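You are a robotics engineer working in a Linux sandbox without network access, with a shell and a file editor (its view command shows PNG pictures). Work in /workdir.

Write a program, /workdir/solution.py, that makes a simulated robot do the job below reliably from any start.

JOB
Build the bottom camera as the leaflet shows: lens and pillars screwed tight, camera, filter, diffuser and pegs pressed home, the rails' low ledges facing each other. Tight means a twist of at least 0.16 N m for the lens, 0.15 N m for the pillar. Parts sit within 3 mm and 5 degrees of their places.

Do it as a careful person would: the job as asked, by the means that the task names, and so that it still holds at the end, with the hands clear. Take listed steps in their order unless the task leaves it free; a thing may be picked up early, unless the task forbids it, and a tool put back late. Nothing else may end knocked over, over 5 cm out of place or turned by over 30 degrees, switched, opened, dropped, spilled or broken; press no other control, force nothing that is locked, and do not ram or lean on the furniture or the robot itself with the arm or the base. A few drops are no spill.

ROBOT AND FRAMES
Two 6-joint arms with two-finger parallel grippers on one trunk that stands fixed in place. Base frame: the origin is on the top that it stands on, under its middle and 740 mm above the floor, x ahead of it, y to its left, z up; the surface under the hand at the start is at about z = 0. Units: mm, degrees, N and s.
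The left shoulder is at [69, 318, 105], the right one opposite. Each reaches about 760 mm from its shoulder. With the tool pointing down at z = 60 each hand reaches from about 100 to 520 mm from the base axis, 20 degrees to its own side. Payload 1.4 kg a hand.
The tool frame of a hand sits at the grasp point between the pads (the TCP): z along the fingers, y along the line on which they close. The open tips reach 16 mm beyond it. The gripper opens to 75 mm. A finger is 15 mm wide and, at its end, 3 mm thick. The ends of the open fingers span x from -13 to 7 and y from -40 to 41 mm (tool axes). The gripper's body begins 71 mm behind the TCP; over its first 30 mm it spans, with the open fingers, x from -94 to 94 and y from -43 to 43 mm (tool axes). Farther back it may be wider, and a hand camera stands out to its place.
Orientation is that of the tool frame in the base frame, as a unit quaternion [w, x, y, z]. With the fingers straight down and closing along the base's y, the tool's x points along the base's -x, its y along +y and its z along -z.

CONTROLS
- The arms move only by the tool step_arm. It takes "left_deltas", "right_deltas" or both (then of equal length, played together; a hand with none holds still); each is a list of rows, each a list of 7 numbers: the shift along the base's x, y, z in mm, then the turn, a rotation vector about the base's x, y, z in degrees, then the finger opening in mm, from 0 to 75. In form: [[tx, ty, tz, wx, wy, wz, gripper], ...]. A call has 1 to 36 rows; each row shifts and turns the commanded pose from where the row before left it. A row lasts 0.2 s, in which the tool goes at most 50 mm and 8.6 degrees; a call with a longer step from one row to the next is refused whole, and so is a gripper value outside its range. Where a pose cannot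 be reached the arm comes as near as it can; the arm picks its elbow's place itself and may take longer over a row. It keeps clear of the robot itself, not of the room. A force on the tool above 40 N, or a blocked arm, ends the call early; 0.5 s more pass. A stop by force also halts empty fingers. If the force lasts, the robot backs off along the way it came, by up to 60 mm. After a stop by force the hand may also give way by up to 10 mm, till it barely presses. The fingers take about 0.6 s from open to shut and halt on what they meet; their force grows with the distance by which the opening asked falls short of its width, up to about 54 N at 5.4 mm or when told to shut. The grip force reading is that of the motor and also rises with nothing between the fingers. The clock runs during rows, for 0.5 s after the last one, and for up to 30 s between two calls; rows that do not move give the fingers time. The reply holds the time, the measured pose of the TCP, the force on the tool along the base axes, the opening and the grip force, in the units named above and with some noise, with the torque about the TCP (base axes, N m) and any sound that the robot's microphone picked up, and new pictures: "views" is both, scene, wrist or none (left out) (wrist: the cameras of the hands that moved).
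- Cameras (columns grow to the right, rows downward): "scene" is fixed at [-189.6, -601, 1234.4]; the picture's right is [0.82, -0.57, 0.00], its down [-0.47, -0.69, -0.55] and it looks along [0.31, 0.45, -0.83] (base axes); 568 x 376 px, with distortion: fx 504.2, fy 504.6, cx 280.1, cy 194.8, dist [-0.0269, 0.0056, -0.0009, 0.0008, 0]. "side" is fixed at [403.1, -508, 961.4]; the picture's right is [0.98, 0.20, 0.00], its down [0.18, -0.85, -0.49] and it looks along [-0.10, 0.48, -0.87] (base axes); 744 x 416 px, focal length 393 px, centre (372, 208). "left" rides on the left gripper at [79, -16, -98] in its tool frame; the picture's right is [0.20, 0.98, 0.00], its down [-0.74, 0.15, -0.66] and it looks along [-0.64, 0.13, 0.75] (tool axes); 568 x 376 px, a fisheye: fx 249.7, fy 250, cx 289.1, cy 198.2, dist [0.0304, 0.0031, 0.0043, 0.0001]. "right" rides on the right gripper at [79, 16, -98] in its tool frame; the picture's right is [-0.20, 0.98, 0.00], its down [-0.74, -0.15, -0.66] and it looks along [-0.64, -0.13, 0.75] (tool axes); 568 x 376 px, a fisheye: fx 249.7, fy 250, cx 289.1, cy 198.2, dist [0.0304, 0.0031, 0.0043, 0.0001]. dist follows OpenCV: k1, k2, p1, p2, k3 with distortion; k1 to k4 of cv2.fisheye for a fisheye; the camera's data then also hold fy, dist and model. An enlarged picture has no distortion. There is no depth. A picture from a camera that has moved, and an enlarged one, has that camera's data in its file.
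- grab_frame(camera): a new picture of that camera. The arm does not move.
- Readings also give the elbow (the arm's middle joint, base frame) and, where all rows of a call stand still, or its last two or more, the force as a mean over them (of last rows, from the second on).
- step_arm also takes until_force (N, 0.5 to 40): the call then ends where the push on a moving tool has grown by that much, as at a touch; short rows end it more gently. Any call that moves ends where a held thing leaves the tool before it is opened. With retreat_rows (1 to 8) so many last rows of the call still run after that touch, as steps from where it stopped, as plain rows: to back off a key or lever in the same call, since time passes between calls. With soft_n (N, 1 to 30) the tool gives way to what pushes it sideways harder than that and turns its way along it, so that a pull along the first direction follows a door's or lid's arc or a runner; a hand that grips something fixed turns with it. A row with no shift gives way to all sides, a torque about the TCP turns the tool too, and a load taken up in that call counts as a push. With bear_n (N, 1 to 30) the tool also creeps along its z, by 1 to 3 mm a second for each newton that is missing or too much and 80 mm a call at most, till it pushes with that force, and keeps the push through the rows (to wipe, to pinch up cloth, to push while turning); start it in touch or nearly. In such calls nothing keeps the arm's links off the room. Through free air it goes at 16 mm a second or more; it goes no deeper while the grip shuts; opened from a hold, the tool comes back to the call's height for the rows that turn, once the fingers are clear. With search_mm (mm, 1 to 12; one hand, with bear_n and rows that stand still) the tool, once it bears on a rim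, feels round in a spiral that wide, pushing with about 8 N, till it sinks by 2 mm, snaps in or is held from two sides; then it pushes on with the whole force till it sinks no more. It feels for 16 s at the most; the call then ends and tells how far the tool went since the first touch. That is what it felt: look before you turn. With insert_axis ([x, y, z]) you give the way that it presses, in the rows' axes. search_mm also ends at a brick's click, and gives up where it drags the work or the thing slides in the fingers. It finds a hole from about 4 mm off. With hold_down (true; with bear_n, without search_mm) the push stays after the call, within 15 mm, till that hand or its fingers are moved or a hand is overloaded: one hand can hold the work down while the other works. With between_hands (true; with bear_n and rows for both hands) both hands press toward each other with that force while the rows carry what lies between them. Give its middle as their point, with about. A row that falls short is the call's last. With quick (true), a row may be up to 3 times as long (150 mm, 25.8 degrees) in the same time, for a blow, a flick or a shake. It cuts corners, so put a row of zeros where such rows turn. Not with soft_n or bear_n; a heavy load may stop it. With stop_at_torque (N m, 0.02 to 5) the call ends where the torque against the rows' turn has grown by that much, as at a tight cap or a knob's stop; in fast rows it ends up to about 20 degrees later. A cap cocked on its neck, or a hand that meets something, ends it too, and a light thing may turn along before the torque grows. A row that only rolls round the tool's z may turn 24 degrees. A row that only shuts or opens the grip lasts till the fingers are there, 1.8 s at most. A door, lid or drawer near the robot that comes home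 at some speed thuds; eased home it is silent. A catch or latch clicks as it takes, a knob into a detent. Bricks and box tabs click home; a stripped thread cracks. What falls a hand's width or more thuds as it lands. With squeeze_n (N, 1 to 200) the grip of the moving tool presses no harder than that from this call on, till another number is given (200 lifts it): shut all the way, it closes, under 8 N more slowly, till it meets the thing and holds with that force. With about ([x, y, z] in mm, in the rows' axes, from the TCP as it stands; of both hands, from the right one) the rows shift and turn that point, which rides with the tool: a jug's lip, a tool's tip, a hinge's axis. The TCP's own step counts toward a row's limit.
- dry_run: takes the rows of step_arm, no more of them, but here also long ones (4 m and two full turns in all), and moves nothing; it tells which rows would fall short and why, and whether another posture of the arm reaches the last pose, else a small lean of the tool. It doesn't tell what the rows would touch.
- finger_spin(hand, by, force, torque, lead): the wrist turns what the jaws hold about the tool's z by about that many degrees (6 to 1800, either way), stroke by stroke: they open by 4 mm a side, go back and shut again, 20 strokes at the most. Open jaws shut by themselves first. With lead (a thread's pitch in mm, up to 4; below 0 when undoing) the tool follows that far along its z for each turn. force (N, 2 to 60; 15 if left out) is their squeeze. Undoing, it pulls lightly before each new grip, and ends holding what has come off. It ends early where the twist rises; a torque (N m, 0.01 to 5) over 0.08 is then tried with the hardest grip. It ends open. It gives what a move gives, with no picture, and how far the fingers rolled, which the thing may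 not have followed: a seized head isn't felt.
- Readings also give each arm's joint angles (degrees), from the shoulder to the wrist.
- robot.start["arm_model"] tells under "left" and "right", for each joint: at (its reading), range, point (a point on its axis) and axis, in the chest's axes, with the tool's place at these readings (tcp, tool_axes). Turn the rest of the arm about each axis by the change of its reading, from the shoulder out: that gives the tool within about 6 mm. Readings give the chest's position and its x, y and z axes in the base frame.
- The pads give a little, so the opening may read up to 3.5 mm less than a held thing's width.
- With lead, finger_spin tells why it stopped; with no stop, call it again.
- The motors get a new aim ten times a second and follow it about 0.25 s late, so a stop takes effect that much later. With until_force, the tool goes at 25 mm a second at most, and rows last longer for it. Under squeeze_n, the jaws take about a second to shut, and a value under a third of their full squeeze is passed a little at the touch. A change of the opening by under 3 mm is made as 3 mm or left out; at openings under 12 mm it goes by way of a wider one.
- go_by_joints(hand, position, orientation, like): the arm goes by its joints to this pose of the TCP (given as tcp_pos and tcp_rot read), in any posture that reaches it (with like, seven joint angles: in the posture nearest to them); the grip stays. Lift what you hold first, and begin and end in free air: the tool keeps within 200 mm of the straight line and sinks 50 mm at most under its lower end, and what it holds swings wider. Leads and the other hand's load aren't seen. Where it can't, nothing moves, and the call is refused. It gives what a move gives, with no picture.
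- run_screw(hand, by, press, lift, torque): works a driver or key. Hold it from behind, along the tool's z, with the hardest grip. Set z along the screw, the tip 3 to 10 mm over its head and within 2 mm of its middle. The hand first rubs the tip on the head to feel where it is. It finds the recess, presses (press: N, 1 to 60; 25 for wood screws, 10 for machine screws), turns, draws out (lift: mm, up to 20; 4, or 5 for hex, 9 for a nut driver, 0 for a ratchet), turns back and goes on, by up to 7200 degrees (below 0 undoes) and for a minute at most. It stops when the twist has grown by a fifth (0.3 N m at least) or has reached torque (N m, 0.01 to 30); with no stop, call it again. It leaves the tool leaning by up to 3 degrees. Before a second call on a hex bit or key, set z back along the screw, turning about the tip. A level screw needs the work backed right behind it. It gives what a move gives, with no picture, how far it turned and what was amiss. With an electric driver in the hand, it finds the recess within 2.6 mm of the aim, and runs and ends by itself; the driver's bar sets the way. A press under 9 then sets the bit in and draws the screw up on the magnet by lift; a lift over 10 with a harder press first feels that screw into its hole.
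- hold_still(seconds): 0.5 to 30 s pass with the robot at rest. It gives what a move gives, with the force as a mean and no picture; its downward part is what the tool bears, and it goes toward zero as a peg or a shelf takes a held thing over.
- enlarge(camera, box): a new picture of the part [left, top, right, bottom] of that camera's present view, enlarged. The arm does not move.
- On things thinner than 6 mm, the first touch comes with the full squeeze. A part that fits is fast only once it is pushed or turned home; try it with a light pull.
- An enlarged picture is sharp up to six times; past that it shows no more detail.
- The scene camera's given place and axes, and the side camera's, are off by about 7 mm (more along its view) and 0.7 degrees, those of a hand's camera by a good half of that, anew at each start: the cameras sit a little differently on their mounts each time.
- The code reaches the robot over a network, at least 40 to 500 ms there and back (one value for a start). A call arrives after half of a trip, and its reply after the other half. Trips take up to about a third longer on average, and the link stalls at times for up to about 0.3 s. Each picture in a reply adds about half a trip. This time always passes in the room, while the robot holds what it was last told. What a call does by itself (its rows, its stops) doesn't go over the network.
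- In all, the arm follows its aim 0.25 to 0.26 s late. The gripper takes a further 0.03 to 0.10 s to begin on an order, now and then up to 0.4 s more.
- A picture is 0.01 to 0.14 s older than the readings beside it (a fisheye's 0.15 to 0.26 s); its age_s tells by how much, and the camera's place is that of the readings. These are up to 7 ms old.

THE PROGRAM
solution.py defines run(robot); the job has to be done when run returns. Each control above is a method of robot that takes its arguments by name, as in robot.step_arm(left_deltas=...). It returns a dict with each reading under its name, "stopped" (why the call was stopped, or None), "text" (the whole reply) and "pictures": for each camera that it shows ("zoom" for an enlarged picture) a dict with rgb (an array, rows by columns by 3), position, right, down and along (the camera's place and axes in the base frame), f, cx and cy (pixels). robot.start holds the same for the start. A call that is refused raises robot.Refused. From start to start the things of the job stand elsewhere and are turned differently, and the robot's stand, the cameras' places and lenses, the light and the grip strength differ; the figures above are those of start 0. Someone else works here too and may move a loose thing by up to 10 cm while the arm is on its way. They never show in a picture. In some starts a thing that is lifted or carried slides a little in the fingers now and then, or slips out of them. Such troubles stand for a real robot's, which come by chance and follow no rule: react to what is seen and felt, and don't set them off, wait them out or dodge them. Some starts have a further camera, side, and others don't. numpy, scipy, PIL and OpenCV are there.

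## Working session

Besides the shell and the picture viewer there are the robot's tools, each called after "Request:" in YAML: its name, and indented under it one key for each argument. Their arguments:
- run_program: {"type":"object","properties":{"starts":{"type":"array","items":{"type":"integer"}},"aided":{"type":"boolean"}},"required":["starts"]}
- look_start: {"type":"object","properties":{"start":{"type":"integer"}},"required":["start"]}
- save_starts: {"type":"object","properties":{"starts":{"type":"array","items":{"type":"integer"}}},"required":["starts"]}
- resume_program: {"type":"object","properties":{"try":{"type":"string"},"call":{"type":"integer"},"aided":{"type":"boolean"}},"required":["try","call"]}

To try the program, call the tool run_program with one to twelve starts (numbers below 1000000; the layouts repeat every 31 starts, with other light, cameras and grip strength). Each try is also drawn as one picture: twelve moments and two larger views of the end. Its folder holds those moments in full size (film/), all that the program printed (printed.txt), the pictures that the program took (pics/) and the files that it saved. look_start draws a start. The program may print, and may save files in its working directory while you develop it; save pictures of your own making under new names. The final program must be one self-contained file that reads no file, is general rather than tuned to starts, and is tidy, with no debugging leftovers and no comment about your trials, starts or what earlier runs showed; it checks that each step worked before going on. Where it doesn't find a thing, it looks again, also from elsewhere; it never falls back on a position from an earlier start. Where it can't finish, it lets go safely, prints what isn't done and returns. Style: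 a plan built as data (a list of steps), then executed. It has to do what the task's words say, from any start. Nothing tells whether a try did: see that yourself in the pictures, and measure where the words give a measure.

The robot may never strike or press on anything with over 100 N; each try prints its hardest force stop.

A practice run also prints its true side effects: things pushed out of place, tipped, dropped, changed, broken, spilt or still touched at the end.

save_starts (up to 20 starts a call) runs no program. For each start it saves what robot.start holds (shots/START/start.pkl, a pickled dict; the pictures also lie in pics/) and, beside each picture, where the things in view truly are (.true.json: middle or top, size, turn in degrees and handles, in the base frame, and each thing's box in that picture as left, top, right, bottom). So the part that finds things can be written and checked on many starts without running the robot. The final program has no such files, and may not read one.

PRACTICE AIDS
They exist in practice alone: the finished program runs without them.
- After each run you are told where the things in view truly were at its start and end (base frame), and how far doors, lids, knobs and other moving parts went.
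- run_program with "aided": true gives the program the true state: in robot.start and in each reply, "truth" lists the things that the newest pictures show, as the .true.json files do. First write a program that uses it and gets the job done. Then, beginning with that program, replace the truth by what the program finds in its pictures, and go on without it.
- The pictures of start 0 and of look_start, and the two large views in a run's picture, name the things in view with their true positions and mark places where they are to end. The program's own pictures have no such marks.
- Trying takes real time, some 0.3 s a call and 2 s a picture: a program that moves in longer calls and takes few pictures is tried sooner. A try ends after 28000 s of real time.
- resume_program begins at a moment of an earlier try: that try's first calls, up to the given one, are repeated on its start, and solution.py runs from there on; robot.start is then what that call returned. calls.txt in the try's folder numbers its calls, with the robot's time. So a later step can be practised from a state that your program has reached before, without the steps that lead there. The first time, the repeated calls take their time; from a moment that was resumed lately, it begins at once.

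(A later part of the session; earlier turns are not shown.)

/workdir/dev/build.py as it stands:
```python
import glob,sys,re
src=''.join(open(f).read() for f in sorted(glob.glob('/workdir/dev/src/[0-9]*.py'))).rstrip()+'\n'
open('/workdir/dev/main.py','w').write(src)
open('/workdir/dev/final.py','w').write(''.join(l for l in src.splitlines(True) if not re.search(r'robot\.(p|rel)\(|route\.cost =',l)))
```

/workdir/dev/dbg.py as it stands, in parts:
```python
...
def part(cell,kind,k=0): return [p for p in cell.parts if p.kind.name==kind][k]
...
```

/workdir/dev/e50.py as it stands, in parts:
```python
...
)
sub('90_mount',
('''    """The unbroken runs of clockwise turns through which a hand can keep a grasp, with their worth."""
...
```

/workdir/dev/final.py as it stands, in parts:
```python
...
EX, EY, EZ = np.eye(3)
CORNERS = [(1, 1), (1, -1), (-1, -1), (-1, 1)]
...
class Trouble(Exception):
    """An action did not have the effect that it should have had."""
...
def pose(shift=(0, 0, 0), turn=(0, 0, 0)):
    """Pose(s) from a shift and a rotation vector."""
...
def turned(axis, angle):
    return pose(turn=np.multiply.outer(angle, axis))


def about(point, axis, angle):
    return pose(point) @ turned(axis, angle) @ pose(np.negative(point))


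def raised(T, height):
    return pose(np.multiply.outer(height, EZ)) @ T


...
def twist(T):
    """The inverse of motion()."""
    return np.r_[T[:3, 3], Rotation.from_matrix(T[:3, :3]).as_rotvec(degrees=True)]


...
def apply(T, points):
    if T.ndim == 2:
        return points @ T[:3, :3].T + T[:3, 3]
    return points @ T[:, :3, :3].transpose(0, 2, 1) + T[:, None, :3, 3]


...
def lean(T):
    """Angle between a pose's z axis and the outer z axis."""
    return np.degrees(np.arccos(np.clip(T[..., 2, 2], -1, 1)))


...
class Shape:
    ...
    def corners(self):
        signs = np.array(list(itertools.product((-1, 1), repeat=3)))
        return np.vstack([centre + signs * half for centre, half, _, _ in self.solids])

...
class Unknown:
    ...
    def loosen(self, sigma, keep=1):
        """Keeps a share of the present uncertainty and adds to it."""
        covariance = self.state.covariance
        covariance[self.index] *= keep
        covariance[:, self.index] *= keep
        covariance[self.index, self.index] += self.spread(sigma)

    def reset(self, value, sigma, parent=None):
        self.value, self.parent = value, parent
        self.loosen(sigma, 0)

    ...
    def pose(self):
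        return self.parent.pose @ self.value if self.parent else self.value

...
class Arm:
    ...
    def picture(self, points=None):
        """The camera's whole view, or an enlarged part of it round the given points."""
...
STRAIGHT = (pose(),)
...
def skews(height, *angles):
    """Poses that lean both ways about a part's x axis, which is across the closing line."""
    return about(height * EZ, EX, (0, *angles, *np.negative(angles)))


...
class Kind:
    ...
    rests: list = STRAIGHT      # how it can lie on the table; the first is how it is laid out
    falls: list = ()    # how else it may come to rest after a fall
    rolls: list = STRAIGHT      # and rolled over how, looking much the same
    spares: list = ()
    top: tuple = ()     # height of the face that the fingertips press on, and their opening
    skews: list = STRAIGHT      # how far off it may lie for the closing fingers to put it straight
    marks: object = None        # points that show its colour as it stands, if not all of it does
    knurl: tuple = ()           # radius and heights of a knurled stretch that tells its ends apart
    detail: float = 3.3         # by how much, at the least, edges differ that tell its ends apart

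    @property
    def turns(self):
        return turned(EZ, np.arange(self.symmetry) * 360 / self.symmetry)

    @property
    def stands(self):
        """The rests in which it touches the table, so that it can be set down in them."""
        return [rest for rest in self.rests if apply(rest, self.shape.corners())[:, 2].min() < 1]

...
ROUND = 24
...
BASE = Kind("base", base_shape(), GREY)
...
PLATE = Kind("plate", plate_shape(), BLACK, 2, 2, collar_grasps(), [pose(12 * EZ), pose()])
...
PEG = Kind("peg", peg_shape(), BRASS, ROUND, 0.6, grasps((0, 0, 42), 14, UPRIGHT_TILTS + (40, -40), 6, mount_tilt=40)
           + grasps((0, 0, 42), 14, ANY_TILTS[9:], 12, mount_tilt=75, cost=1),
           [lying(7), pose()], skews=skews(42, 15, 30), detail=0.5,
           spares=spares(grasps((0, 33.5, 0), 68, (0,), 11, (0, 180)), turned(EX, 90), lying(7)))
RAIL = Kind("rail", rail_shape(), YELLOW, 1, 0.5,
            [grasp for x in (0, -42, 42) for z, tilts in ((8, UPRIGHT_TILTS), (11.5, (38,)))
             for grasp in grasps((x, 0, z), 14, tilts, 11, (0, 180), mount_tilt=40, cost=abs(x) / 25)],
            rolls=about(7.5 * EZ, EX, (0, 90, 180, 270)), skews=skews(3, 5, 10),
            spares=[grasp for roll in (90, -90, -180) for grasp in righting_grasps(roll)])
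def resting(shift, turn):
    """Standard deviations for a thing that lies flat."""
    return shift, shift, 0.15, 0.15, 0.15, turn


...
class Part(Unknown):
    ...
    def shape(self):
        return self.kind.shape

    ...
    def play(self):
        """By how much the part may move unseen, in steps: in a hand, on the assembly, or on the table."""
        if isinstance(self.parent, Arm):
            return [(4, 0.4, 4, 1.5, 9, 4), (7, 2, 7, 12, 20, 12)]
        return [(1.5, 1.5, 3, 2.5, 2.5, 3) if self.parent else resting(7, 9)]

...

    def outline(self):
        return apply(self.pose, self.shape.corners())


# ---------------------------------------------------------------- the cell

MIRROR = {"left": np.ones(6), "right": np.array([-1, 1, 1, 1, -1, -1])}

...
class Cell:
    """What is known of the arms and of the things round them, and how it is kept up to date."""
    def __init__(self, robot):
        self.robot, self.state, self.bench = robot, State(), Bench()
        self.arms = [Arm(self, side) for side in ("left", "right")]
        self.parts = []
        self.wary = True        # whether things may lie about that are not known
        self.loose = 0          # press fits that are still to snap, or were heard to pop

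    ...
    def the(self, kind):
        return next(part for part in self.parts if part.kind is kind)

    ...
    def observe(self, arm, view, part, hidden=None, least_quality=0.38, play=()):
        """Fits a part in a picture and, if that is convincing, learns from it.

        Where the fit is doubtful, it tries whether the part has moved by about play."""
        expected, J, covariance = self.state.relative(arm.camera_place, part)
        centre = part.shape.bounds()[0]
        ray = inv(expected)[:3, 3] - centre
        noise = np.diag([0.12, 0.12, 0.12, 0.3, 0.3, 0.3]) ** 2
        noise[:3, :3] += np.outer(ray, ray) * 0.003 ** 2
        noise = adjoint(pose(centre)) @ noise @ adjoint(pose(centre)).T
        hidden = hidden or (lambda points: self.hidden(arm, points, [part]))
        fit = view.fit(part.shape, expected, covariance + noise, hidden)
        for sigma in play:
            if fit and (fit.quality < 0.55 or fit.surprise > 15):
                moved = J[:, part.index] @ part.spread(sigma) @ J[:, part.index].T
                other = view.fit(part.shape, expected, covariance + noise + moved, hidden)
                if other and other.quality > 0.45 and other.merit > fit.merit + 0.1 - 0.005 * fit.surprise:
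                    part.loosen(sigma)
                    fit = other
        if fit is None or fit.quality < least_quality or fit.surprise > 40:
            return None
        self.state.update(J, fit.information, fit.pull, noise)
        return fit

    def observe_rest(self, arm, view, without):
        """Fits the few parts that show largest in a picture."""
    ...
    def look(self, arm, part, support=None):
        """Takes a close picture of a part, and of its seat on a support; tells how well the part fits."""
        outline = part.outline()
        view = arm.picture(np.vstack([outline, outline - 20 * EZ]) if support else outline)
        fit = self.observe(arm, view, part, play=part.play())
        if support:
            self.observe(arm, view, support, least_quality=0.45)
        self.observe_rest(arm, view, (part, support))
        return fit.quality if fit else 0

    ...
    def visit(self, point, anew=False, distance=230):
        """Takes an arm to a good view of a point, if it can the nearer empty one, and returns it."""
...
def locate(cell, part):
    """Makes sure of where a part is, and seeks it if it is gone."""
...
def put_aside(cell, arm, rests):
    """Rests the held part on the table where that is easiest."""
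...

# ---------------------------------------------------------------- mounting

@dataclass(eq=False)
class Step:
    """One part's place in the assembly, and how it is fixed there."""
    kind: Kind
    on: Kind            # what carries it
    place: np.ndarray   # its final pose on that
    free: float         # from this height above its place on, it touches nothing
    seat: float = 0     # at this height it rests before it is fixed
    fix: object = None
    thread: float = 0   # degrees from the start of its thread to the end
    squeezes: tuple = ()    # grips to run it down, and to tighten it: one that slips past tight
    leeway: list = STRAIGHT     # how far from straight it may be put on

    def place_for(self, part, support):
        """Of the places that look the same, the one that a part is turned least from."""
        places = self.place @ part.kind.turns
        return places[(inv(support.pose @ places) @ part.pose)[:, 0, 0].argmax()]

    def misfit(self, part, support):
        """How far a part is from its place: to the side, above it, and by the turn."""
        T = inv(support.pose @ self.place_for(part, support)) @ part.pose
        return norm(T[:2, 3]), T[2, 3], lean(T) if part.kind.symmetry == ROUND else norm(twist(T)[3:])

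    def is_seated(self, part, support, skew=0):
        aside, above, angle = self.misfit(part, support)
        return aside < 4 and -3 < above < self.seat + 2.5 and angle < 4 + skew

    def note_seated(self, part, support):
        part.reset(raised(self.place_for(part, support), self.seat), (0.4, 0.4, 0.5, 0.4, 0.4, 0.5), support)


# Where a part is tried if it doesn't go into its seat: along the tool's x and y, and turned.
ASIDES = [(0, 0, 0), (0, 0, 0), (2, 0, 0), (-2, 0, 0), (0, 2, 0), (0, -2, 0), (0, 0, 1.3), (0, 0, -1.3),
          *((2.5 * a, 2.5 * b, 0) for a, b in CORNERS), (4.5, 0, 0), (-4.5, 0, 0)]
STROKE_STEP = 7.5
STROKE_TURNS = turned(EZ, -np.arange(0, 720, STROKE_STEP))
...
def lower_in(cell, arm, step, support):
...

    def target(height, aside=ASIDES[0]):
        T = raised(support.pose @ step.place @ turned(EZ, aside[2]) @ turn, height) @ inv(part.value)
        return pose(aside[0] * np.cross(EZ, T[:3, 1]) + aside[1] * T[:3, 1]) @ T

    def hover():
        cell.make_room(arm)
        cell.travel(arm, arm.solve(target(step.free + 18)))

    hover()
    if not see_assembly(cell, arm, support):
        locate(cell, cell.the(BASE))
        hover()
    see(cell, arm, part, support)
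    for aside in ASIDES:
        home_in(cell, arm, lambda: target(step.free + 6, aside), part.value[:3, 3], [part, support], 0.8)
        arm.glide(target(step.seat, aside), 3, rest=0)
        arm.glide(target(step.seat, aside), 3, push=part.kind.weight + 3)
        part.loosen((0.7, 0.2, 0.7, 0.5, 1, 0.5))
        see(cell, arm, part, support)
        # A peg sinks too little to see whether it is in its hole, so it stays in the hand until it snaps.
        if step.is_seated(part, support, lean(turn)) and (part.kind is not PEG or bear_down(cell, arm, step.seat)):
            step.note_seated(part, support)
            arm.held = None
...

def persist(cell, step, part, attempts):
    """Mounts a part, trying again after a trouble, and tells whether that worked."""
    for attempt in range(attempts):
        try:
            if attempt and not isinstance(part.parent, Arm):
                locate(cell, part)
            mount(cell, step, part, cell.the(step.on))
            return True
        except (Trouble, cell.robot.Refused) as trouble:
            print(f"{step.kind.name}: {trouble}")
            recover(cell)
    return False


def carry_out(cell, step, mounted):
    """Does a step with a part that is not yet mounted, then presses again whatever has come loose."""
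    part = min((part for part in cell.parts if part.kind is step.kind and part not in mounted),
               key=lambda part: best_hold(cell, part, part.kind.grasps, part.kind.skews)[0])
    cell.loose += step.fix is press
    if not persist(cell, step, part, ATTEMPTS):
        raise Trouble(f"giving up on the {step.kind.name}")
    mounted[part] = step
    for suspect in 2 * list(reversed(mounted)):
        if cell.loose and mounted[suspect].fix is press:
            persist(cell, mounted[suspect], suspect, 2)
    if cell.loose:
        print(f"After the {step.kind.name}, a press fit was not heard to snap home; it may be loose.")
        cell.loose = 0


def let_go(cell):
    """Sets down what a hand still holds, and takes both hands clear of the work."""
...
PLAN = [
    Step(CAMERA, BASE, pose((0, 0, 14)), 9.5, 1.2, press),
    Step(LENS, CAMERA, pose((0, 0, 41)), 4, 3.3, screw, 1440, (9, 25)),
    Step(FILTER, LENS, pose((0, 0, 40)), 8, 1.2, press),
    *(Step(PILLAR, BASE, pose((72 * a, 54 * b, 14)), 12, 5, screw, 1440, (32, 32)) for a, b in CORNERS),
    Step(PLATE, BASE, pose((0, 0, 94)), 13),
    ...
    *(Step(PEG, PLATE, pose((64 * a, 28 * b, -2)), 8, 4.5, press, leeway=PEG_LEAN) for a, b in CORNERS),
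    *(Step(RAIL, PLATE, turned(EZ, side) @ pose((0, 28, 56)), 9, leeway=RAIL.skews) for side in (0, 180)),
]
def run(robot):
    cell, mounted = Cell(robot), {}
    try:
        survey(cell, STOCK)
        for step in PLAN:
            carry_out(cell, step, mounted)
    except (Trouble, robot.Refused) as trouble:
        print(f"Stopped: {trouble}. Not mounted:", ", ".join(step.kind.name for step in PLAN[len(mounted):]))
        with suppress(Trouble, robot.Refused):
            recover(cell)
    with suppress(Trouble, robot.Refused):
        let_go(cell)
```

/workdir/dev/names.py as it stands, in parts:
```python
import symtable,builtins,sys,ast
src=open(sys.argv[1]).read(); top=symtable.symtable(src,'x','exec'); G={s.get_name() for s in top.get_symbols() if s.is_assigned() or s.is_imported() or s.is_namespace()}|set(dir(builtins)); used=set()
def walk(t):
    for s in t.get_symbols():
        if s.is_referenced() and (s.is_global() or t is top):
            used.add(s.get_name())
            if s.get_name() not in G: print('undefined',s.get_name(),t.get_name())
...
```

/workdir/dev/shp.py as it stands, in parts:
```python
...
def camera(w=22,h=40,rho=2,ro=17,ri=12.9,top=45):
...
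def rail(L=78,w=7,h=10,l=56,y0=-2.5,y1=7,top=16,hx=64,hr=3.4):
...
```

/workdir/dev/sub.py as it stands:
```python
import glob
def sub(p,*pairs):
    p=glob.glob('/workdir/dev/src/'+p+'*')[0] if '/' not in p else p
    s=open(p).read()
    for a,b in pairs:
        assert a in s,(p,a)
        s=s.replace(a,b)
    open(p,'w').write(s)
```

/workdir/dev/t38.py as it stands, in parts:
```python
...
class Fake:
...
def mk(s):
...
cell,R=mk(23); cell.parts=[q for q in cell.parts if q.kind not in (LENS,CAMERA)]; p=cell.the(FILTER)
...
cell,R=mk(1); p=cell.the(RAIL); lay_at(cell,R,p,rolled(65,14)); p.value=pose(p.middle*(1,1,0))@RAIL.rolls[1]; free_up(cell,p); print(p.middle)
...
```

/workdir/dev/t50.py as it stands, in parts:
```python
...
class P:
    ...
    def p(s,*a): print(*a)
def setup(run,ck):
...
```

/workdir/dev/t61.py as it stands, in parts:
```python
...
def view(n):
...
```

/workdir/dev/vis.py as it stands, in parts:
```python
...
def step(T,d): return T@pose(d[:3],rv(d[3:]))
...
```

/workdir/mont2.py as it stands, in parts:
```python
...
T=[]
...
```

View /workdir/pics/m100.png

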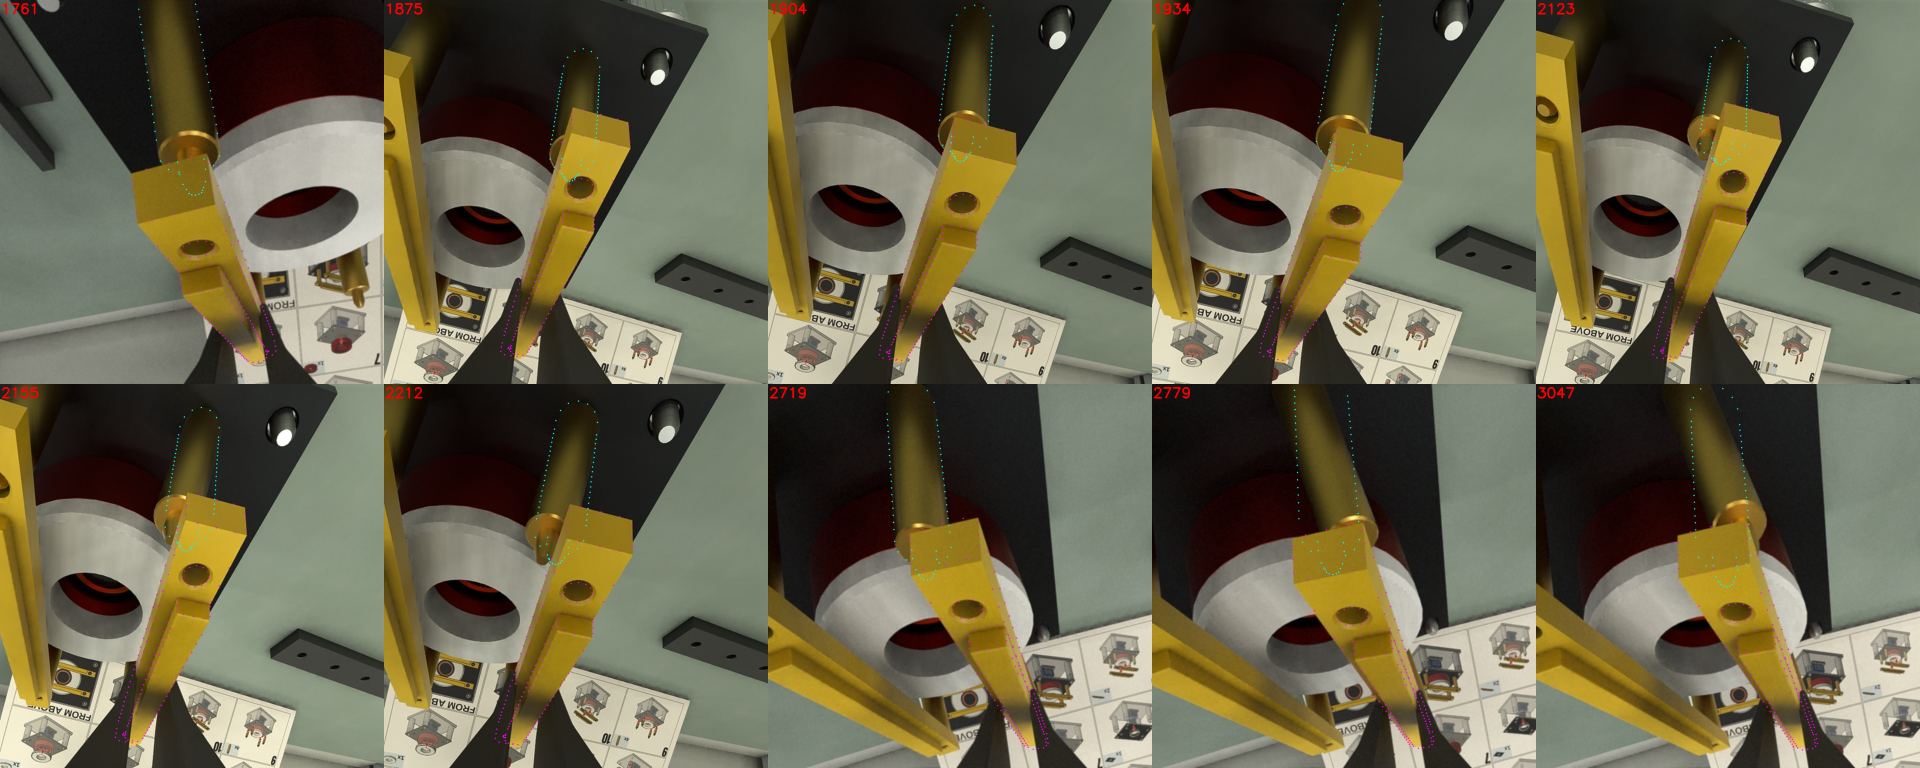

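View /workdir/pics/m27.png

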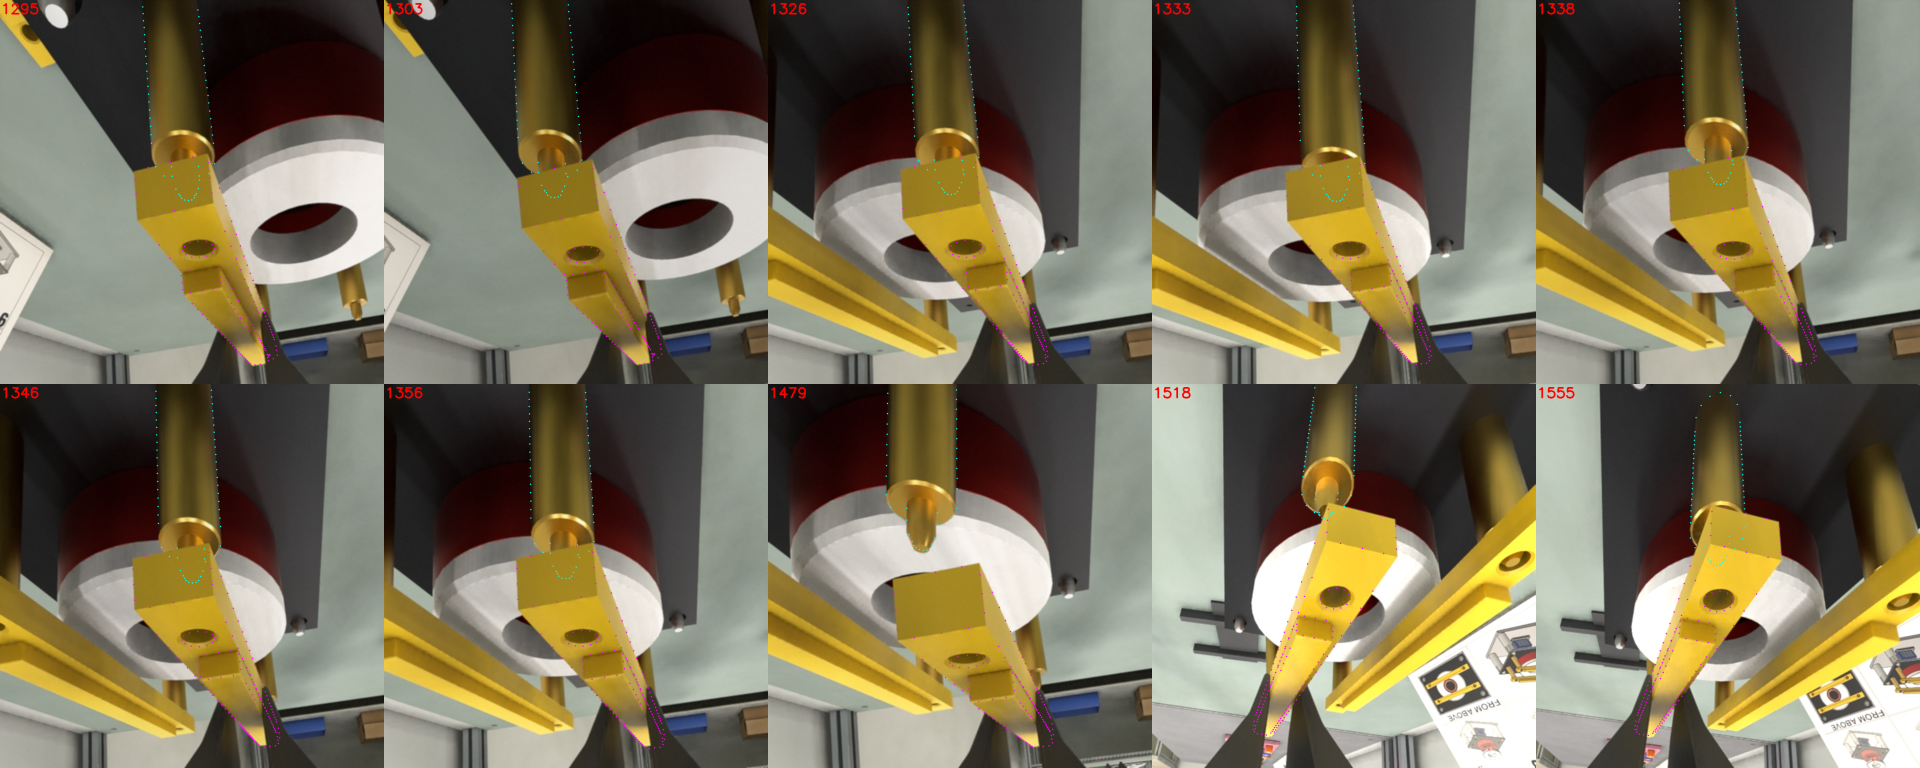

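```bash
cd /workdir/dev; cat > e90.py <<'E'
from sub import sub
sub('5_parts',
('''    detail: float = 3.3         # by how much, at the least, edges differ that tell its ends apart
''','''    detail: float = 3.3         # by how much, at the least, edges differ that tell its ends apart
    anchors: list = ((0, 0, 0),)    # the points at which it is held in its seat
'''),
('''rolls=about(7.5 * EZ, EX, (0, 90, 180, 270)), skews=skews(3, 5, 10),''',
 '''rolls=about(7.5 * EZ, EX, (0, 90, 180, 270)), skews=skews(3, 5, 10), anchors=[(-64, 0, 3), (64, 0, 3)],'''),
('''    def outline(self):
        return apply(self.pose, self.shape.corners())
''','''    def outline(self):
        return apply(self.pose, self.shape.corners())

    def pegs(self):
        """The pegs that stand on it."""
        return [each for each in self.state.unknowns if each.parent is self and each.kind is PEG]
'''))
sub('6_world',
('''        self.parts = []
''','''        self.parts, self.mounted = [], {}
'''),
('''        fit = view.fit(part.shape, expected, covariance + noise, hidden)
        for sigma in play:
''','''        # Seen end on, a rail fits tolerably wherever it lies along its length, so that is always searched.
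        lengthwise = np.diag(np.r_[7 * EX, 0 * EX]) ** 2 * (part.kind is RAIL and bool(play))
        fit = view.fit(part.shape, expected, covariance + noise + lengthwise, hidden)
        if fit and lengthwise.any() and fit.quality > 0.6 and abs((inv(expected) @ fit.pose)[0, 3]) > 2.5:
            part.loosen(play[0])
        for sigma in play:
'''),
('''        if support:
            self.observe(arm, view, support, least_quality=0.45)
        self.observe_rest(arm, view, (part, support))
''','''        pegs = support.pegs() if support and part.kind is RAIL else []
        pegs.sort(key=lambda peg: norm(peg.middle - arm.camera_place.pose[:3, 3]))
        for peg in pegs:
            self.observe(arm, view, peg, least_quality=0.7, play=peg.play() if peg is pegs[0] else ())
        if support:
            self.observe(arm, view, support, least_quality=0.45)
        self.observe_rest(arm, view, (part, support, *pegs))
'''))
sub('90_mount',
('''# ---------------------------------------------------------------- mounting

''','''# ---------------------------------------------------------------- mounting

# Where a part is tried if it doesn't go into its seat: along the tool's x and y, and turned about
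# the anchor nearest to the camera.
ASIDES = [(0, 0, 0), (0, 0, 0), (2, 0, 0), (-2, 0, 0), (0, 2, 0), (0, -2, 0), (0, 0, 1.3), (0, 0, -1.3),
          *((2.5 * a, 2.5 * b, 0) for a, b in CORNERS), (4.5, 0, 0), (-4.5, 0, 0)]
RAIL_ASIDES = [(0, 0, 0), (0, 0, 0), (0, 0, 1), (0, 0, -1), (1.5, 0, 0), (-1.5, 0, 0), (0, 1.5, 0), (0, -1.5, 0),
               (0, 0, 2), (0, 0, -2), *((1.5 * a, 0, b) for a, b in CORNERS)]


'''),
('''    leeway: list = STRAIGHT     # how far from straight it may be put on

''','''    leeway: list = STRAIGHT     # how far from straight it may be put on
    asides: list = tuple(ASIDES)

    def rests_on(self, peg):
        """Whether this step's part goes on the pin of a peg that stands at a pose."""
        return self.kind is RAIL and abs((inv(self.place) @ peg)[1, 3]) < 15

    def place_on(self, support):
        """The final pose; a rail follows the pins of its pegs, which never stand quite upright."""
        pins = sorted((apply(inv(self.place) @ peg.value, 64 * EZ) for peg in support.pegs()
                       if self.rests_on(peg.value)), key=lambda pin: pin[0])
        if len(pins) != 2:
            return self.place
        x, y, _ = pins[1] - pins[0]
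        return self.place @ pose(np.mean(pins, 0) * (1, 1, 0), np.degrees(np.arctan2(y, x)) * EZ)

'''),
('''        places = self.place @ part.kind.turns''','''        places = self.place_on(support) @ part.kind.turns'''),
('''        return norm(T[:2, 3]), T[2, 3], lean(T) if part.kind.symmetry == ROUND else norm(twist(T)[3:])
''','''        anchors = np.array(part.kind.anchors)
        aside = norm((apply(T, anchors) - anchors)[:, :2], axis=1).max()
        return aside, T[2, 3], lean(T) if part.kind.symmetry == ROUND else norm(twist(T)[3:])
'''),
('''# Where a part is tried if it doesn't go into its seat: along the tool's x and y, and turned.
ASIDES = [(0, 0, 0), (0, 0, 0), (2, 0, 0), (-2, 0, 0), (0, 2, 0), (0, -2, 0), (0, 0, 1.3), (0, 0, -1.3),
          *((2.5 * a, 2.5 * b, 0) for a, b in CORNERS), (4.5, 0, 0), (-4.5, 0, 0)]
STROKE''','''STROKE'''),
('''
    def target(height, aside=ASIDES[0]):
        T = raised(support.pose @ step.place @ turned(EZ, aside[2]) @ turn, height) @ inv(part.value)
''','''    pivot = pose(min(part.kind.anchors, key=lambda anchor: norm((inv(arm.camera_place.value) @ part.value
                                                                 @ pose(anchor))[:3, 3])))

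    def target(height, aside=ASIDES[0]):
        T = support.pose @ step.place_on(support) @ pivot @ turned(EZ, aside[2]) @ inv(pivot) @ turn
        T = raised(T, height) @ inv(part.value)
'''),
('''    for aside in ASIDES:
''','''    for aside in step.asides:
'''),
('''def persist(cell, step, part, attempts):
    """Mounts a part, trying again after a trouble, and tells whether that worked."""
    for attempt in range(attempts):
        try:
            if attempt and not isinstance(part.parent, Arm):
                locate(cell, part)
''','''def inspect(cell, pegs):
    """Looks at pegs from several sides, to see how their pins stand, and tells how often each showed."""
    seen, middle = np.zeros(len(pegs)), np.mean([peg.middle for peg in pegs], 0)
    for attempt in range(4):
        if seen.min() < 2:
            with suppress(Trouble):
                arm = cell.visit(middle + 25 * EZ, anew=attempt > 0)
                if not seen.any():
                    cell.the(BASE).loosen(resting(1.5 + 1.5 * attempt, 0.7))
                seen += [cell.look(arm, peg) > 0.6 for peg in pegs]
    return seen


def secure_pegs(cell, step, rail):
    """Inspects the pegs that a rail goes on, and mounts again any that has come out or may be loose."""
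    pegs = [peg for peg, done in cell.mounted.items() if peg.kind is PEG and step.rests_on(done.place)]
    if step.is_seated(rail, cell.the(PLATE)):
        return
    for peg, seen in zip(pegs, inspect(cell, pegs)):
        if not seen:
            locate(cell, peg)
        is_out = not cell.mounted[peg].is_seated(peg, cell.the(PLATE), skew=2)
        if is_out or cell.loose:
            if rail.parent in cell.arms:
                put_aside(cell, rail.parent, RAIL.stands)
            cell.loose = max(cell.loose, 1)
            if not persist(cell, cell.mounted[peg], peg, 4 if is_out else 1) and is_out:
                raise Trouble("one of its pegs is out")


def persist(cell, step, part, attempts):
    """Mounts a part, trying again after a trouble, and tells whether that worked."""
    for attempt in range(attempts):
        try:
            if attempt and not isinstance(part.parent, Arm):
                locate(cell, part)
            if part.kind is RAIL:
                secure_pegs(cell, step, part)
'''),
('''def carry_out(cell, step, mounted):
    """Does a step with a part that is not yet mounted, then presses again whatever has come loose."""
''','''def carry_out(cell, step):
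    """Does a step with a part that is not yet mounted, then presses again whatever has come loose."""
    mounted = cell.mounted
'''),
('''9, leeway=RAIL.skews) for side in (0, 180)),''','''9, leeway=RAIL.skews, asides=RAIL_ASIDES)
      for side in (0, 180)),'''),
('''    cell, mounted = Cell(robot), {}
''','''    cell = Cell(robot)
'''),
('''            carry_out(cell, step, mounted)''','''            carry_out(cell, step)'''),
('''PLAN[len(mounted):]''','''PLAN[len(cell.mounted):]'''),
)
E
python e90.py && python build.py && python names.py final.py; awk 'length>120' final.py; cat t38.py; cat t50.py; cat wrapper_A.py | tail -30; sed -n 1,68p src/70*
```

```text
unused {'run', 'righting_grasps'}
unused methods []
long []
from t28 import *
# kinematic smoke test of the handling code with a perfect robot and no pictures
class Fake:
    Refused=KeyError
    def __init__(s,cell,start): s.cell=cell; s.start=start; s.r=dict(start); s.r['text']=''; s.r['stopped']=None; s.T={a.side:a.read_pose() for a in cell.arms}; s.n=0
    def p(s,*a):
        if 'miss' not in a[0]: print(s.n,*a)
    def out(s,h,g=None):
        T=s.T[h]; x,y,z,w=Rotation.from_matrix(T[:3,:3]).as_quat(); s.r[h+'_tcp_pos']=T[:3,3]; s.r[h+'_tcp_rot']=[w,x,y,z]; s.n+=1
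        a=s.cell.arms[h=='right']
        if g is not None: s.r[h+'_grip_width']=g if g or not a.grasp else a.grasp.width
        return dict(s.r)
    def step_arm(s,**k):
        h='left' if 'left_deltas' in k else 'right'
        for r in k[h+'_deltas']: s.T[h]=nudged(s.T[h],np.array(r[:6]))
        return s.out(h,r[6])
    def go_by_joints(s,hand,**k): return s.out(hand)
Arm.DEAD_BAND=Arm.DEAD_BAND*.05; Arm.STIFFNESS=Arm.STIFFNESS*100
Cell.look=lambda *a,**k: .8
def mk(s):
    cell=full_world(s); R=Fake(cell,cell.robot.start); cell.robot=R
    for a in cell.arms: a.robot=R; a.follow([np.array([a.angles[0],105,-82,0,0,0])])
    return cell,R
cell,R=mk(23); cell.parts=[q for q in cell.parts if q.kind not in (LENS,CAMERA)]; p=cell.the(FILTER)
main.locate=lambda cell,p: print('locate',p.middle,lean(p.pose))
free_up(cell,p); print('free',p.middle)
cell,R=mk(1); p=cell.the(RAIL); lay_at(cell,R,p,rolled(65,14)); p.value=pose(p.middle*(1,1,0))@RAIL.rolls[1]; free_up(cell,p); print(p.middle)
p=cell.the(PEG); lay_at(cell,R,p,PEG.rests[0]); _,a,g=best_hold(cell,p,PEG.spares); pick(cell,a,p,g); free_up(cell,p); print(p.middle)
p=cell.the(LENS); print(p.middle,best_hold(cell,p,LENS.grasps,LENS.skews)[0],[(q.kind.name,q.middle.round()) for q in cell.parts if norm(q.middle-p.middle)<150]); print([hold_costs(a,LENS.turns,LENS.grasps,pose((300,0,0))@LENS.falls[0],cell.obstacles(a,cell.parts,alone=True)).min(1) for a in cell.arms],LENS.falls); lay_at(cell,R,p,LENS.falls[0]); print(route(cell,p,goal_of(cell,LENS)[0]) and route.cost)
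lay_at(cell,R,p,LENS.rolls[1]);  print(route(cell,p,goal_of(cell,LENS)[0]) and route.cost)
p=cell.the(PILLAR); _,a,g=best_hold(cell,p,PILLAR.grasps); pick(cell,a,p,g); recover(cell); let_go(cell); print([a.held for a in cell.arms])
from sv import *
class P:
    Refused=KeyError
    def p(s,*a): print(*a)
def setup(run,ck):
    d=f'/workdir/runs/{run}/'; L=[l.split() for l in open(d+'calls.txt') if l[0].isdigit()]
    pc=[int(l[0]) for l in L if l[3] in('enlarge','grab_frame')]; F=[f for f in sorted(glob.glob(d+'pics/*.png'),key=lambda f:int(os.path.basename(f).split('_')[0])) if '/000_' not in f]; assert len(pc)==len(F),(len(pc),len(F))
    side={}; kind={}
    for l in open(d+'texts.txt'):
        m=re.match(r'(\d+) (\w+) (.*)',l)
        if m and m[2] in('enlarge','grab_frame'): side[int(m[1])]='right' if 'right' in m[3] else 'left'; kind[int(m[1])]=m[2]
    R=P(); cell=load(R,run+'/'+ck+'.pkl')
    def at(n):
        arm=cell.arms[side[n]=='right']; f=F[pc.index(n)]; pic=json.load(open(f[:-3]+'json')); pic['rgb']=cv2.imread(f)[:,:,::-1].copy()
        def picture(*a):
            v=View(pic); arm.moved_to(v.read_pose@inv(arm.read_camera)); return v
        arm.picture=picture; return arm
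    return cell,at,kind
def cam(calls,mid,rest):
    cell,at,_=setup('042_start18','c0'); p=cell.the(CAMERA); p.reset(pose((*mid,0)),resting(1,1))
    it=iter(calls[1]*3); scans=[Scan(cell,at(n),p) for n in calls[0]]; cell.visit=lambda *a,**k: at(next(it))
    S=sorted([s for r in CAMERA.rests for s in seek(cell,scans,p,r)],key=lambda s:-s.merit)
    for s in S: print('  ',s.middle,lean(s.pose).round(),round(s.merit,2))
    for s in S[:3]:
        it=iter(calls[1]*3); r=confirm(cell,s,p); print('->',r and (r.middle,lean(r.pose)))
if __name__=='__main__':
    cell,at,kind=setup('042_start18','c0'); print([(n,k[0]) for n,k in kind.items() if 121<n<320])
    cell,at,kind=setup('042_start23','c4'); print([(n,k[0]) for n,k in kind.items() if 635<n<780])
import sys; sys.path.insert(0,'/workdir/dev')
from dbg import *
def run(robot):
    s=int(os.getcwd().split('start')[-1])
    if s==32: return odd(robot,[(RAIL,0,65),(LENS,0,'tilt'),(PEG,0,'lie'),(RAIL,1,180),(PILLAR,0,'pin'),(FILTER,0,'nudge'),(LENS,0,'flip'),(RAIL,0,-65),(PEG,1,'lie')],6300)
    if s==35: return odd(robot,[(RAIL,0,-65),(LENS,0,'flip'),(PILLAR,0,'low'),(PEG,0,'lie'),(RAIL,1,65),(LENS,0,'tilt'),(PILLAR,1,'nudge'),(RAIL,0,180),(PILLAR,2,'pin')],6300)
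    if s==41: with_pop(2)
    go(robot,wall=7200,troubles=10)
# ---------------------------------------------------------------- routes

LIFT = 25       # how high a part is raised before it is carried off


def clear_of(T, share=1):
    """Where an open hand waits before it takes a grasp T, or a share of the way there."""
    return raised(T @ pose(-28 * share * EZ), 17 * share)


def hold_costs(arm, turns, grasps, T, obstacles, skew=pose()):
    """How awkward it is to hold a part at T, for each grasp and turn; infinite if impossible."""
    tools = T @ turns @ skew @ np.array([grasp.tool for grasp in grasps])[:, None]
    angles = arm.solve(np.array([tools, clear_of(tools, 0.35), clear_of(tools), raised(tools, LIFT)]))
    slack = arm.linkage.slack(angles[[0, 3]]).min(0)
    costs = np.where(slack > 3, (15 - slack).clip(0) / 6 + (angles[0, ..., 4] / 45) ** 2, np.inf)
    costs += 3 * (np.nan_to_num(angles[2, ..., 2]) + 19).clip(0)    # the elbow mustn't stretch on the way in
    costs += np.array([[grasp.cost] for grasp in grasps]) + 8 * np.abs(tools[..., 2, 1])
    costs += lean(skew) / 4 + (lean(skew) / 15) ** 3
    costs += 2 * np.exp(-(norm(np.nan_to_num(angles[0, :, :, None]) - arm.shunned, axis=-1) / 25) ** 2).sum(-1)
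    fit = np.isfinite(costs)
    if fit.any():
        gaps = arm.gaps(angles[:3, fit].reshape(-1, 6), obstacles, grasps[0].opening + lean(skew))
        near, far = np.reshape(gaps, (2, 3, -1)).min(1)
        room = np.minimum(near - 1, (far - 6) / 2)
        costs[fit] += np.where((near > -1) & (far > 3), (5 - room).clip(0) / 3 - 6 * room.clip(None, 0), np.inf)
    return costs


def best_hold(cell, part, grasps, leeway=STRAIGHT, shift=(0, 0, 0)):
    """The least cost at which a part can be held where it is, with the arm and the grasp for it."""
    holds, T = [(np.inf, None, None)], pose(shift) @ part.pose
    for arm, width, skew in itertools.product(cell.arms, {grasp.width for grasp in grasps}, leeway):
        alike = [grasp for grasp in grasps if grasp.width == width]
        costs = hold_costs(arm, part.kind.turns, alike, T, cell.obstacles(arm, [part], alone=True), skew).min(1)
        holds.append((costs.min(), arm, alike[costs.argmin()]))
    return min(holds, key=lambda hold: hold[0])


def pushers(count):
    """Random poses of shut fingertips that are just over the table, and lead at the origin along x."""
    tools = pose(turn=RANDOM.uniform(-45, 45, (count, 3)) * (1, 1, 0)) \
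        @ turned(EZ, RANDOM.uniform(0, 360, count)) @ turned(EY, 180)
    for T, corners in zip(tools, apply(tools, np.array([(1 + 6 * a, 3 * b, 14) for a, b in CORNERS]))):
        x, y, _ = np.average(corners, 0, np.exp(corners[:, 0] / 1.5))
        yield Grasp(pose((-x, -y, 2.5 - corners[:, 2].min())) @ T, 0, (180 - lean(T)) / 20 + 3 * abs(T[0, 0]), False, 0)


def pushes(cell, part):
    """Ways in which shut fingertips can push a part to where it can be held: cost, arm, grasp and shift."""
    tips, balls, others = list(pushers(2000)), part.shape.balls(), Obstacles(cell.things([part]), cell.bench)
    for turn, length in itertools.product(turned(EZ, range(0, 360, 15)), (50, 75)):
        shift = length * turn[:3, 0]
        passed = apply(pose(np.outer((0.3, 0.6, 1), shift)) @ part.pose, balls[:, :3])
        cost = best_hold(cell, part, part.kind.grasps, shift=shift)[0]
        if others.gaps(passed, balls[:, 3], floor=-99).min() < 2 or cost > SPARE_COST:
            continue
        behind = part.middle * (1, 1, 0) - np.outer(range(100), turn[:3, 0])
        gaps = Obstacles([(part.pose, part.shape)], cell.bench).gaps(behind[:, None] + 5 * EZ, np.zeros(1), floor=-99)
        start = pose(behind[(gaps > 7).argmax()]) @ turn
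        for arm in cell.arms:
            costs = hold_costs(arm, STRAIGHT, tips, start, cell.obstacles(arm, alone=True)) + hold_costs(
                arm, STRAIGHT, tips, pose(shift) @ start, cell.obstacles(arm, [part], alone=True))
            if np.isfinite(costs.min()):
                tip = tips[costs.argmin()]
                yield cost + costs.min() + length / 25, arm, replace(tip, tool=inv(part.pose) @ start @ tip.tool), shift
```

```bash
cd /workdir/dev; cat > e91.py <<'E'
from sub import sub
sub('90_mount',
('''    pegs = [peg for peg, done in cell.mounted.items() if peg.kind is PEG and step.rests_on(done.place)]
    if step.is_seated(rail, cell.the(PLATE)):
        return
    for peg, seen in zip(pegs, inspect(cell, pegs)):
        if not seen:
            locate(cell, peg)
        is_out = not cell.mounted[peg].is_seated(peg, cell.the(PLATE), skew=2)
        if is_out or cell.loose:
''','''    pegs = [peg for peg, done in cell.mounted.items() if peg.kind is PEG and step.rests_on(done.place)]
    plate = cell.the(PLATE)
    if rail.parent not in cell.arms and rail.middle[2] > plate.middle[2] + 40:     # it covers them
        return
    for peg, seen in zip(pegs, inspect(cell, pegs)):
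        if not (seen and cell.mounted[peg].is_seated(peg, plate, skew=2)):
            locate(cell, peg)
        is_out = not cell.mounted[peg].is_seated(peg, plate, skew=2)
        if is_out or cell.loose:
'''),
('''
    pivot = pose(min(part.kind.anchors, key=lambda anchor: norm((inv(arm.camera_place.value) @ part.value
                                                                 @ pose(anchor))[:3, 3])))
''','''
    eye = apply(inv(part.value), arm.camera_place.value[:3, 3])
    pivot = pose(min(part.kind.anchors, key=lambda anchor: norm(anchor - eye)))
'''))
E
python e91.py && python build.py && python names.py final.py; awk 'length>120' final.py; grep -n -A22 "^def lower_in" final.py
cat > t62.py <<'E'
from t50 import *
import time
np.set_printoptions(precision=1,suppress=True,linewidth=200)
def go(run,ck,calls,st):
    cell,at,kind=setup(run,ck); plate=cell.the(PLATE); step=PLAN[st]
    print([(p.kind.name,p.middle.round(),getattr(getattr(p.parent,'kind',0),'name',None)) for p in cell.parts if p.kind in (RAIL,PEG)])
    print('place',twist(inv(step.place)@step.place_on(plate)))
    calls=[n for n in calls if n in kind]; arm=at(calls[0]); arm.picture()
    rail=min((p for p in cell.parts if p.kind is RAIL and not p.parent),key=lambda p:0)
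    rail.reset(inv(arm.pose)@raised(plate.pose@step.place,27)@pose((7,0,0)),(1,.5,2,.7,1,1),arm); arm.held=rail; arm.reply=dict(arm.reply); arm.reply[arm.side+'_grip_width']=12
    for n in calls:
        at(n); t=time.time(); q=cell.look(arm,rail,plate)
        print(n,round(q,2),np.array(step.misfit(rail,plate)),'rel',twist(inv(plate.pose@step.place)@rail.pose),'place',twist(inv(step.place)@step.place_on(plate))[[0,1,5]],round(time.time()-t,1),flush=True)
go('042_start16','c14',range(1023,1035),-2)
go('042_start18','c14',range(1695,1709),-2)
E
cat > t63.py <<'E'
src=open('t38.py').read().split('cell,R=mk(23)')[0]; exec(src)
Fake.rel=lambda s,*a: None
cell,R=mk(1)
def seat(step,part): part.reset(step.place.copy(),(.4,)*6,cell.the(step.on)); cell.mounted[part]=step
for step in PLAN[:-2]: seat(step,next(p for p in cell.parts if p.kind is step.kind and p not in cell.mounted))
cell.wary=False
main.locate=lambda cell,p: print('locate',p.kind.name,p.middle)
pegs=cell.the(PLATE).pegs(); pegs[0].value=pegs[0].value@turned(EX,2)
carry_out(cell,PLAN[-2]); print('rail1',[p.middle.round(1) for p in cell.mounted if p.kind is RAIL],R.n)
peg=next(p for p in pegs if PLAN[-1].rests_on(p.value)); peg.reset(pose((330,-300,0))@PEG.rests[1],resting(1,1))
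old=main.bear_down
def bd(cell,arm,*a,**k): cell.loose=0; return True
main.bear_down=bd
carry_out(cell,PLAN[-1]); print('rail2',[p.middle.round(1) for p in cell.mounted if p.kind in (RAIL,PEG)],R.n); let_go(cell)
E
(timeout 100 python t62.py > a.txt 2>&1 &) ; timeout 100 python t63.py 2>&1 | tail -30; sleep 3; cat a.txt
```

```text
unused {'run', 'righting_grasps'}
unused methods []
long []
2096:def lower_in(cell, arm, step, support):
2097-    """Lowers the held part into its seat; where it doesn't sink, tries a little to the side."""
2098-    part = arm.held
2099-    turn = easiest_turn(cell, arm, part, arm.grasp, support.pose @ step.place, step.leeway)
2100-    eye = apply(inv(part.value), arm.camera_place.value[:3, 3])
2101-    pivot = pose(min(part.kind.anchors, key=lambda anchor: norm(anchor - eye)))
2102-
2103-    def target(height, aside=ASIDES[0]):
2104-        T = support.pose @ step.place_on(support) @ pivot @ turned(EZ, aside[2]) @ inv(pivot) @ turn
2105-        T = raised(T, height) @ inv(part.value)
2106-        return pose(aside[0] * np.cross(EZ, T[:3, 1]) + aside[1] * T[:3, 1]) @ T
2107-
2108-    def hover():
2109-        cell.make_room(arm)
2110-        cell.travel(arm, arm.solve(target(step.free + 18)))
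2111-
2112-    hover()
2113-    if not see_assembly(cell, arm, support):
2114-        locate(cell, cell.the(BASE))
2115-        hover()
2116-    see(cell, arm, part, support)
2117-    for aside in step.asides:
2118-        home_in(cell, arm, lambda: target(step.free + 6, aside), part.value[:3, 3], [part, support], 0.8)
5 ROUTE rail [('right', 15, array([ 219.,  128.,  150.,   -0.,   -0., -100.]))] 7.2
rail1 [array([217.5, 128.3, 158. ])] 18
locate peg [ 330.   -300.     33.45]
20 ROUTE peg [('right', 3, array([ 152.,   75.,   92.,   -0.,   -0., -100.]))] 2.5
33 ROUTE rail [('left', 10, array([163., 138., 150.,   0.,   0.,  80.]))] 6.5
rail2 [array([206.3,  65.3, 125.4]), array([152.3,  74.8, 125.4]), array([174.5, 200.9, 125.4]), array([229.7, 191.2, 125.4]), array([217.5, 128.3, 158. ]), array([163.4, 137.9, 158. ])] 46
[('peg', array([ 198., -132.,  124.]), 'plate'), ('peg', array([ 188., -187.,  125.]), 'plate'), ('peg', array([ 316., -207.,  125.]), 'plate'), ('peg', array([ 324., -151.,  125.]), 'plate'), ('rail', array([ 460., -169.,    8.]), None), ('rail', array([ 470., -470.,    8.]), None)]
place [-0.4  0.3  0.   0.   0.  -0. ]
1024 0 [ 7.6 27.   0. ] rel [ 7.1  0.1 27.   0.   0.   0. ] place [-0.4  0.3 -0. ] 0.1
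1026 0 [256.4 179.2  81.2] rel [ -26.5 -191.7  179.2    0.2    0.3   81.3] place [-0.8  0.   0.2] 1.4
1027 0 [256.6 179.1  81.1] rel [ -26.5 -191.9  179.1    0.2    0.3   81.3] place [-0.8 -0.   0.2] 0.6
1029 0 [254.8 165.2  81. ] rel [ -28.1 -190.4  165.2    0.1    0.1   81.2] place [-0.8 -0.   0.2] 0.9
1031 0 [254.3 166.1  81.1] rel [ -27.7 -189.8  166.1    0.3    0.1   81.3] place [-0.8 -0.   0.2] 0.6
1034 0 [255.  151.1  81.3] rel [ -27.8 -190.5  151.1    0.1   -0.2   81.5] place [-0.7 -0.   0.2] 1.0
[('peg', array([296., 112., 124.]), 'plate'), ('peg', array([299., -16., 123.]), 'plate'), ('peg', array([352., 114., 124.]), 'plate'), ('peg', array([355., -15., 122.]), 'plate'), ('rail', array([144., -18.,   8.]), None), ('rail', array([447., 126.,   8.]), None)]
place [0.  0.3 0.  0.  0.  0.4]
1695 0.75 [ 0.8 14.1  1. ] rel [-0.3  0.6 14.1  0.7  0.6 -0. ] place [-0.1  0.1  0.2] 1.3
1697 0.76 [ 2.5 15.7  0.9] rel [-1.7  1.9 15.7  0.6  0.7  0. ] place [-0.1  0.   0.2] 1.3
1699 0.76 [ 1.5 15.5  0.7] rel [-1.5  0.4 15.5  0.4  0.5  0.3] place [-0.  -0.   0.1] 0.8
1701 0.77 [ 1.  15.3  0.5] rel [-0.5 -0.8 15.3  0.2  0.4  0.1] place [-0.  -0.   0.1] 0.9
1703 0.7 [ 1.9 15.2  1. ] rel [-1.8  0.5 15.2  0.5  0.8  0.2] place [-0.  -0.1  0.1] 0.8
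1705 0.74 [ 0.7 13.4  0.2] rel [ 0.3  0.3 13.4  0.   0.1 -0.1] place [-0.  -0.1  0.1] 1.7
1708 0.69 [0.9 0.9 1. ] rel [-1.  -0.1  0.9  0.5  0.8  0.3] place [-0.  -0.1  0. ] 1.4
```

```bash
cd /workdir; python mont2.py runs/043_start102 1727 2130 54 9 213 pics/m3.png; cd dev; sed -i "s/range(1023,1035)/range(1026,1035)/; s/^go('042_start18.*/go('042_start17','c14',range(1505,1519),-2)/" t62.py; timeout 60 python t62.py
```

```text
139
[('peg', array([ 198., -132.,  124.]), 'plate'), ('peg', array([ 188., -187.,  125.]), 'plate'), ('peg', array([ 316., -207.,  125.]), 'plate'), ('peg', array([ 324., -151.,  125.]), 'plate'), ('rail', array([ 460., -169.,    8.]), None), ('rail', array([ 470., -470.,    8.]), None)]
place [-0.4  0.3  0.   0.   0.  -0. ]
1026 0.74 [ 2.7 29.1  1.2] rel [ 0.5 -2.3 29.1 -0.6 -1.   0.4] place [-0.7 -0.2  0.2] 1.5
1027 0.73 [ 2.8 28.7  0.9] rel [ 0.3 -2.7 28.7 -0.6 -0.6  0.3] place [-0.7 -0.2  0.1] 0.7
1029 0.75 [ 0.8 14.7  0.8] rel [-0.4 -1.  14.7 -0.5 -0.6  0.1] place [-0.8 -0.3  0.1] 0.7
1031 0.73 [ 0.3 15.9  0.7] rel [-0.6 -0.2 15.9 -0.5 -0.5  0.2] place [-0.8 -0.3  0.1] 0.7
1034 0.7 [0.7 1.3 0.9] rel [-0.3 -0.7  1.3 -0.3 -0.8  0.3] place [-0.8 -0.3  0.1] 1.2
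[('peg', array([176.,  17., 124.]), 'plate'), ('peg', array([130., -15., 124.]), 'plate'), ('peg', array([ 203., -121.,  123.]), 'plate'), ('peg', array([249., -88., 124.]), 'plate'), ('rail', array([510., -37.,   8.]), None), ('rail', array([504., 187.,   8.]), None)]
place [-0.5  0.7  0.   0.   0.   0.3]
1506 0.62 [ 3.9 22.4 14. ] rel [ 3.3  0.4 22.4 14.  -0.2  0.3] place [-0.5  0.7  0.2] 2.8
1507 0.76 [ 4.4 23.6  0.3] rel [-0.3 -3.6 23.6 -0.2  0.1  0.1] place [-0.7  0.7  0.3] 2.4
1509 0.73 [ 2.2 14.   0.5] rel [ 0.2 -1.  14.   0.1  0.4  0. ] place [-0.8  0.6  0.3] 1.2
1511 0.72 [ 1.  13.7  0.3] rel [-0.6  1.2 13.7  0.1 -0.1  0.1] place [-0.8  0.6  0.3] 1.2
1513 0.73 [ 2.3 15.   0.3] rel [ 0.3 -1.  15.   0.   0.1  0.1] place [-0.9  0.6  0.4] 1.1
1515 0.75 [ 0.5 14.9  0.2] rel [-0.6  0.8 14.9  0.1  0.1  0.3] place [-0.9  0.6  0.4] 0.7
1518 0.74 [0.6 0.2 0.2] rel [-0.5  0.2  0.2 -0.2  0.1  0.4] place [-1.   0.6  0.4] 1.3
```

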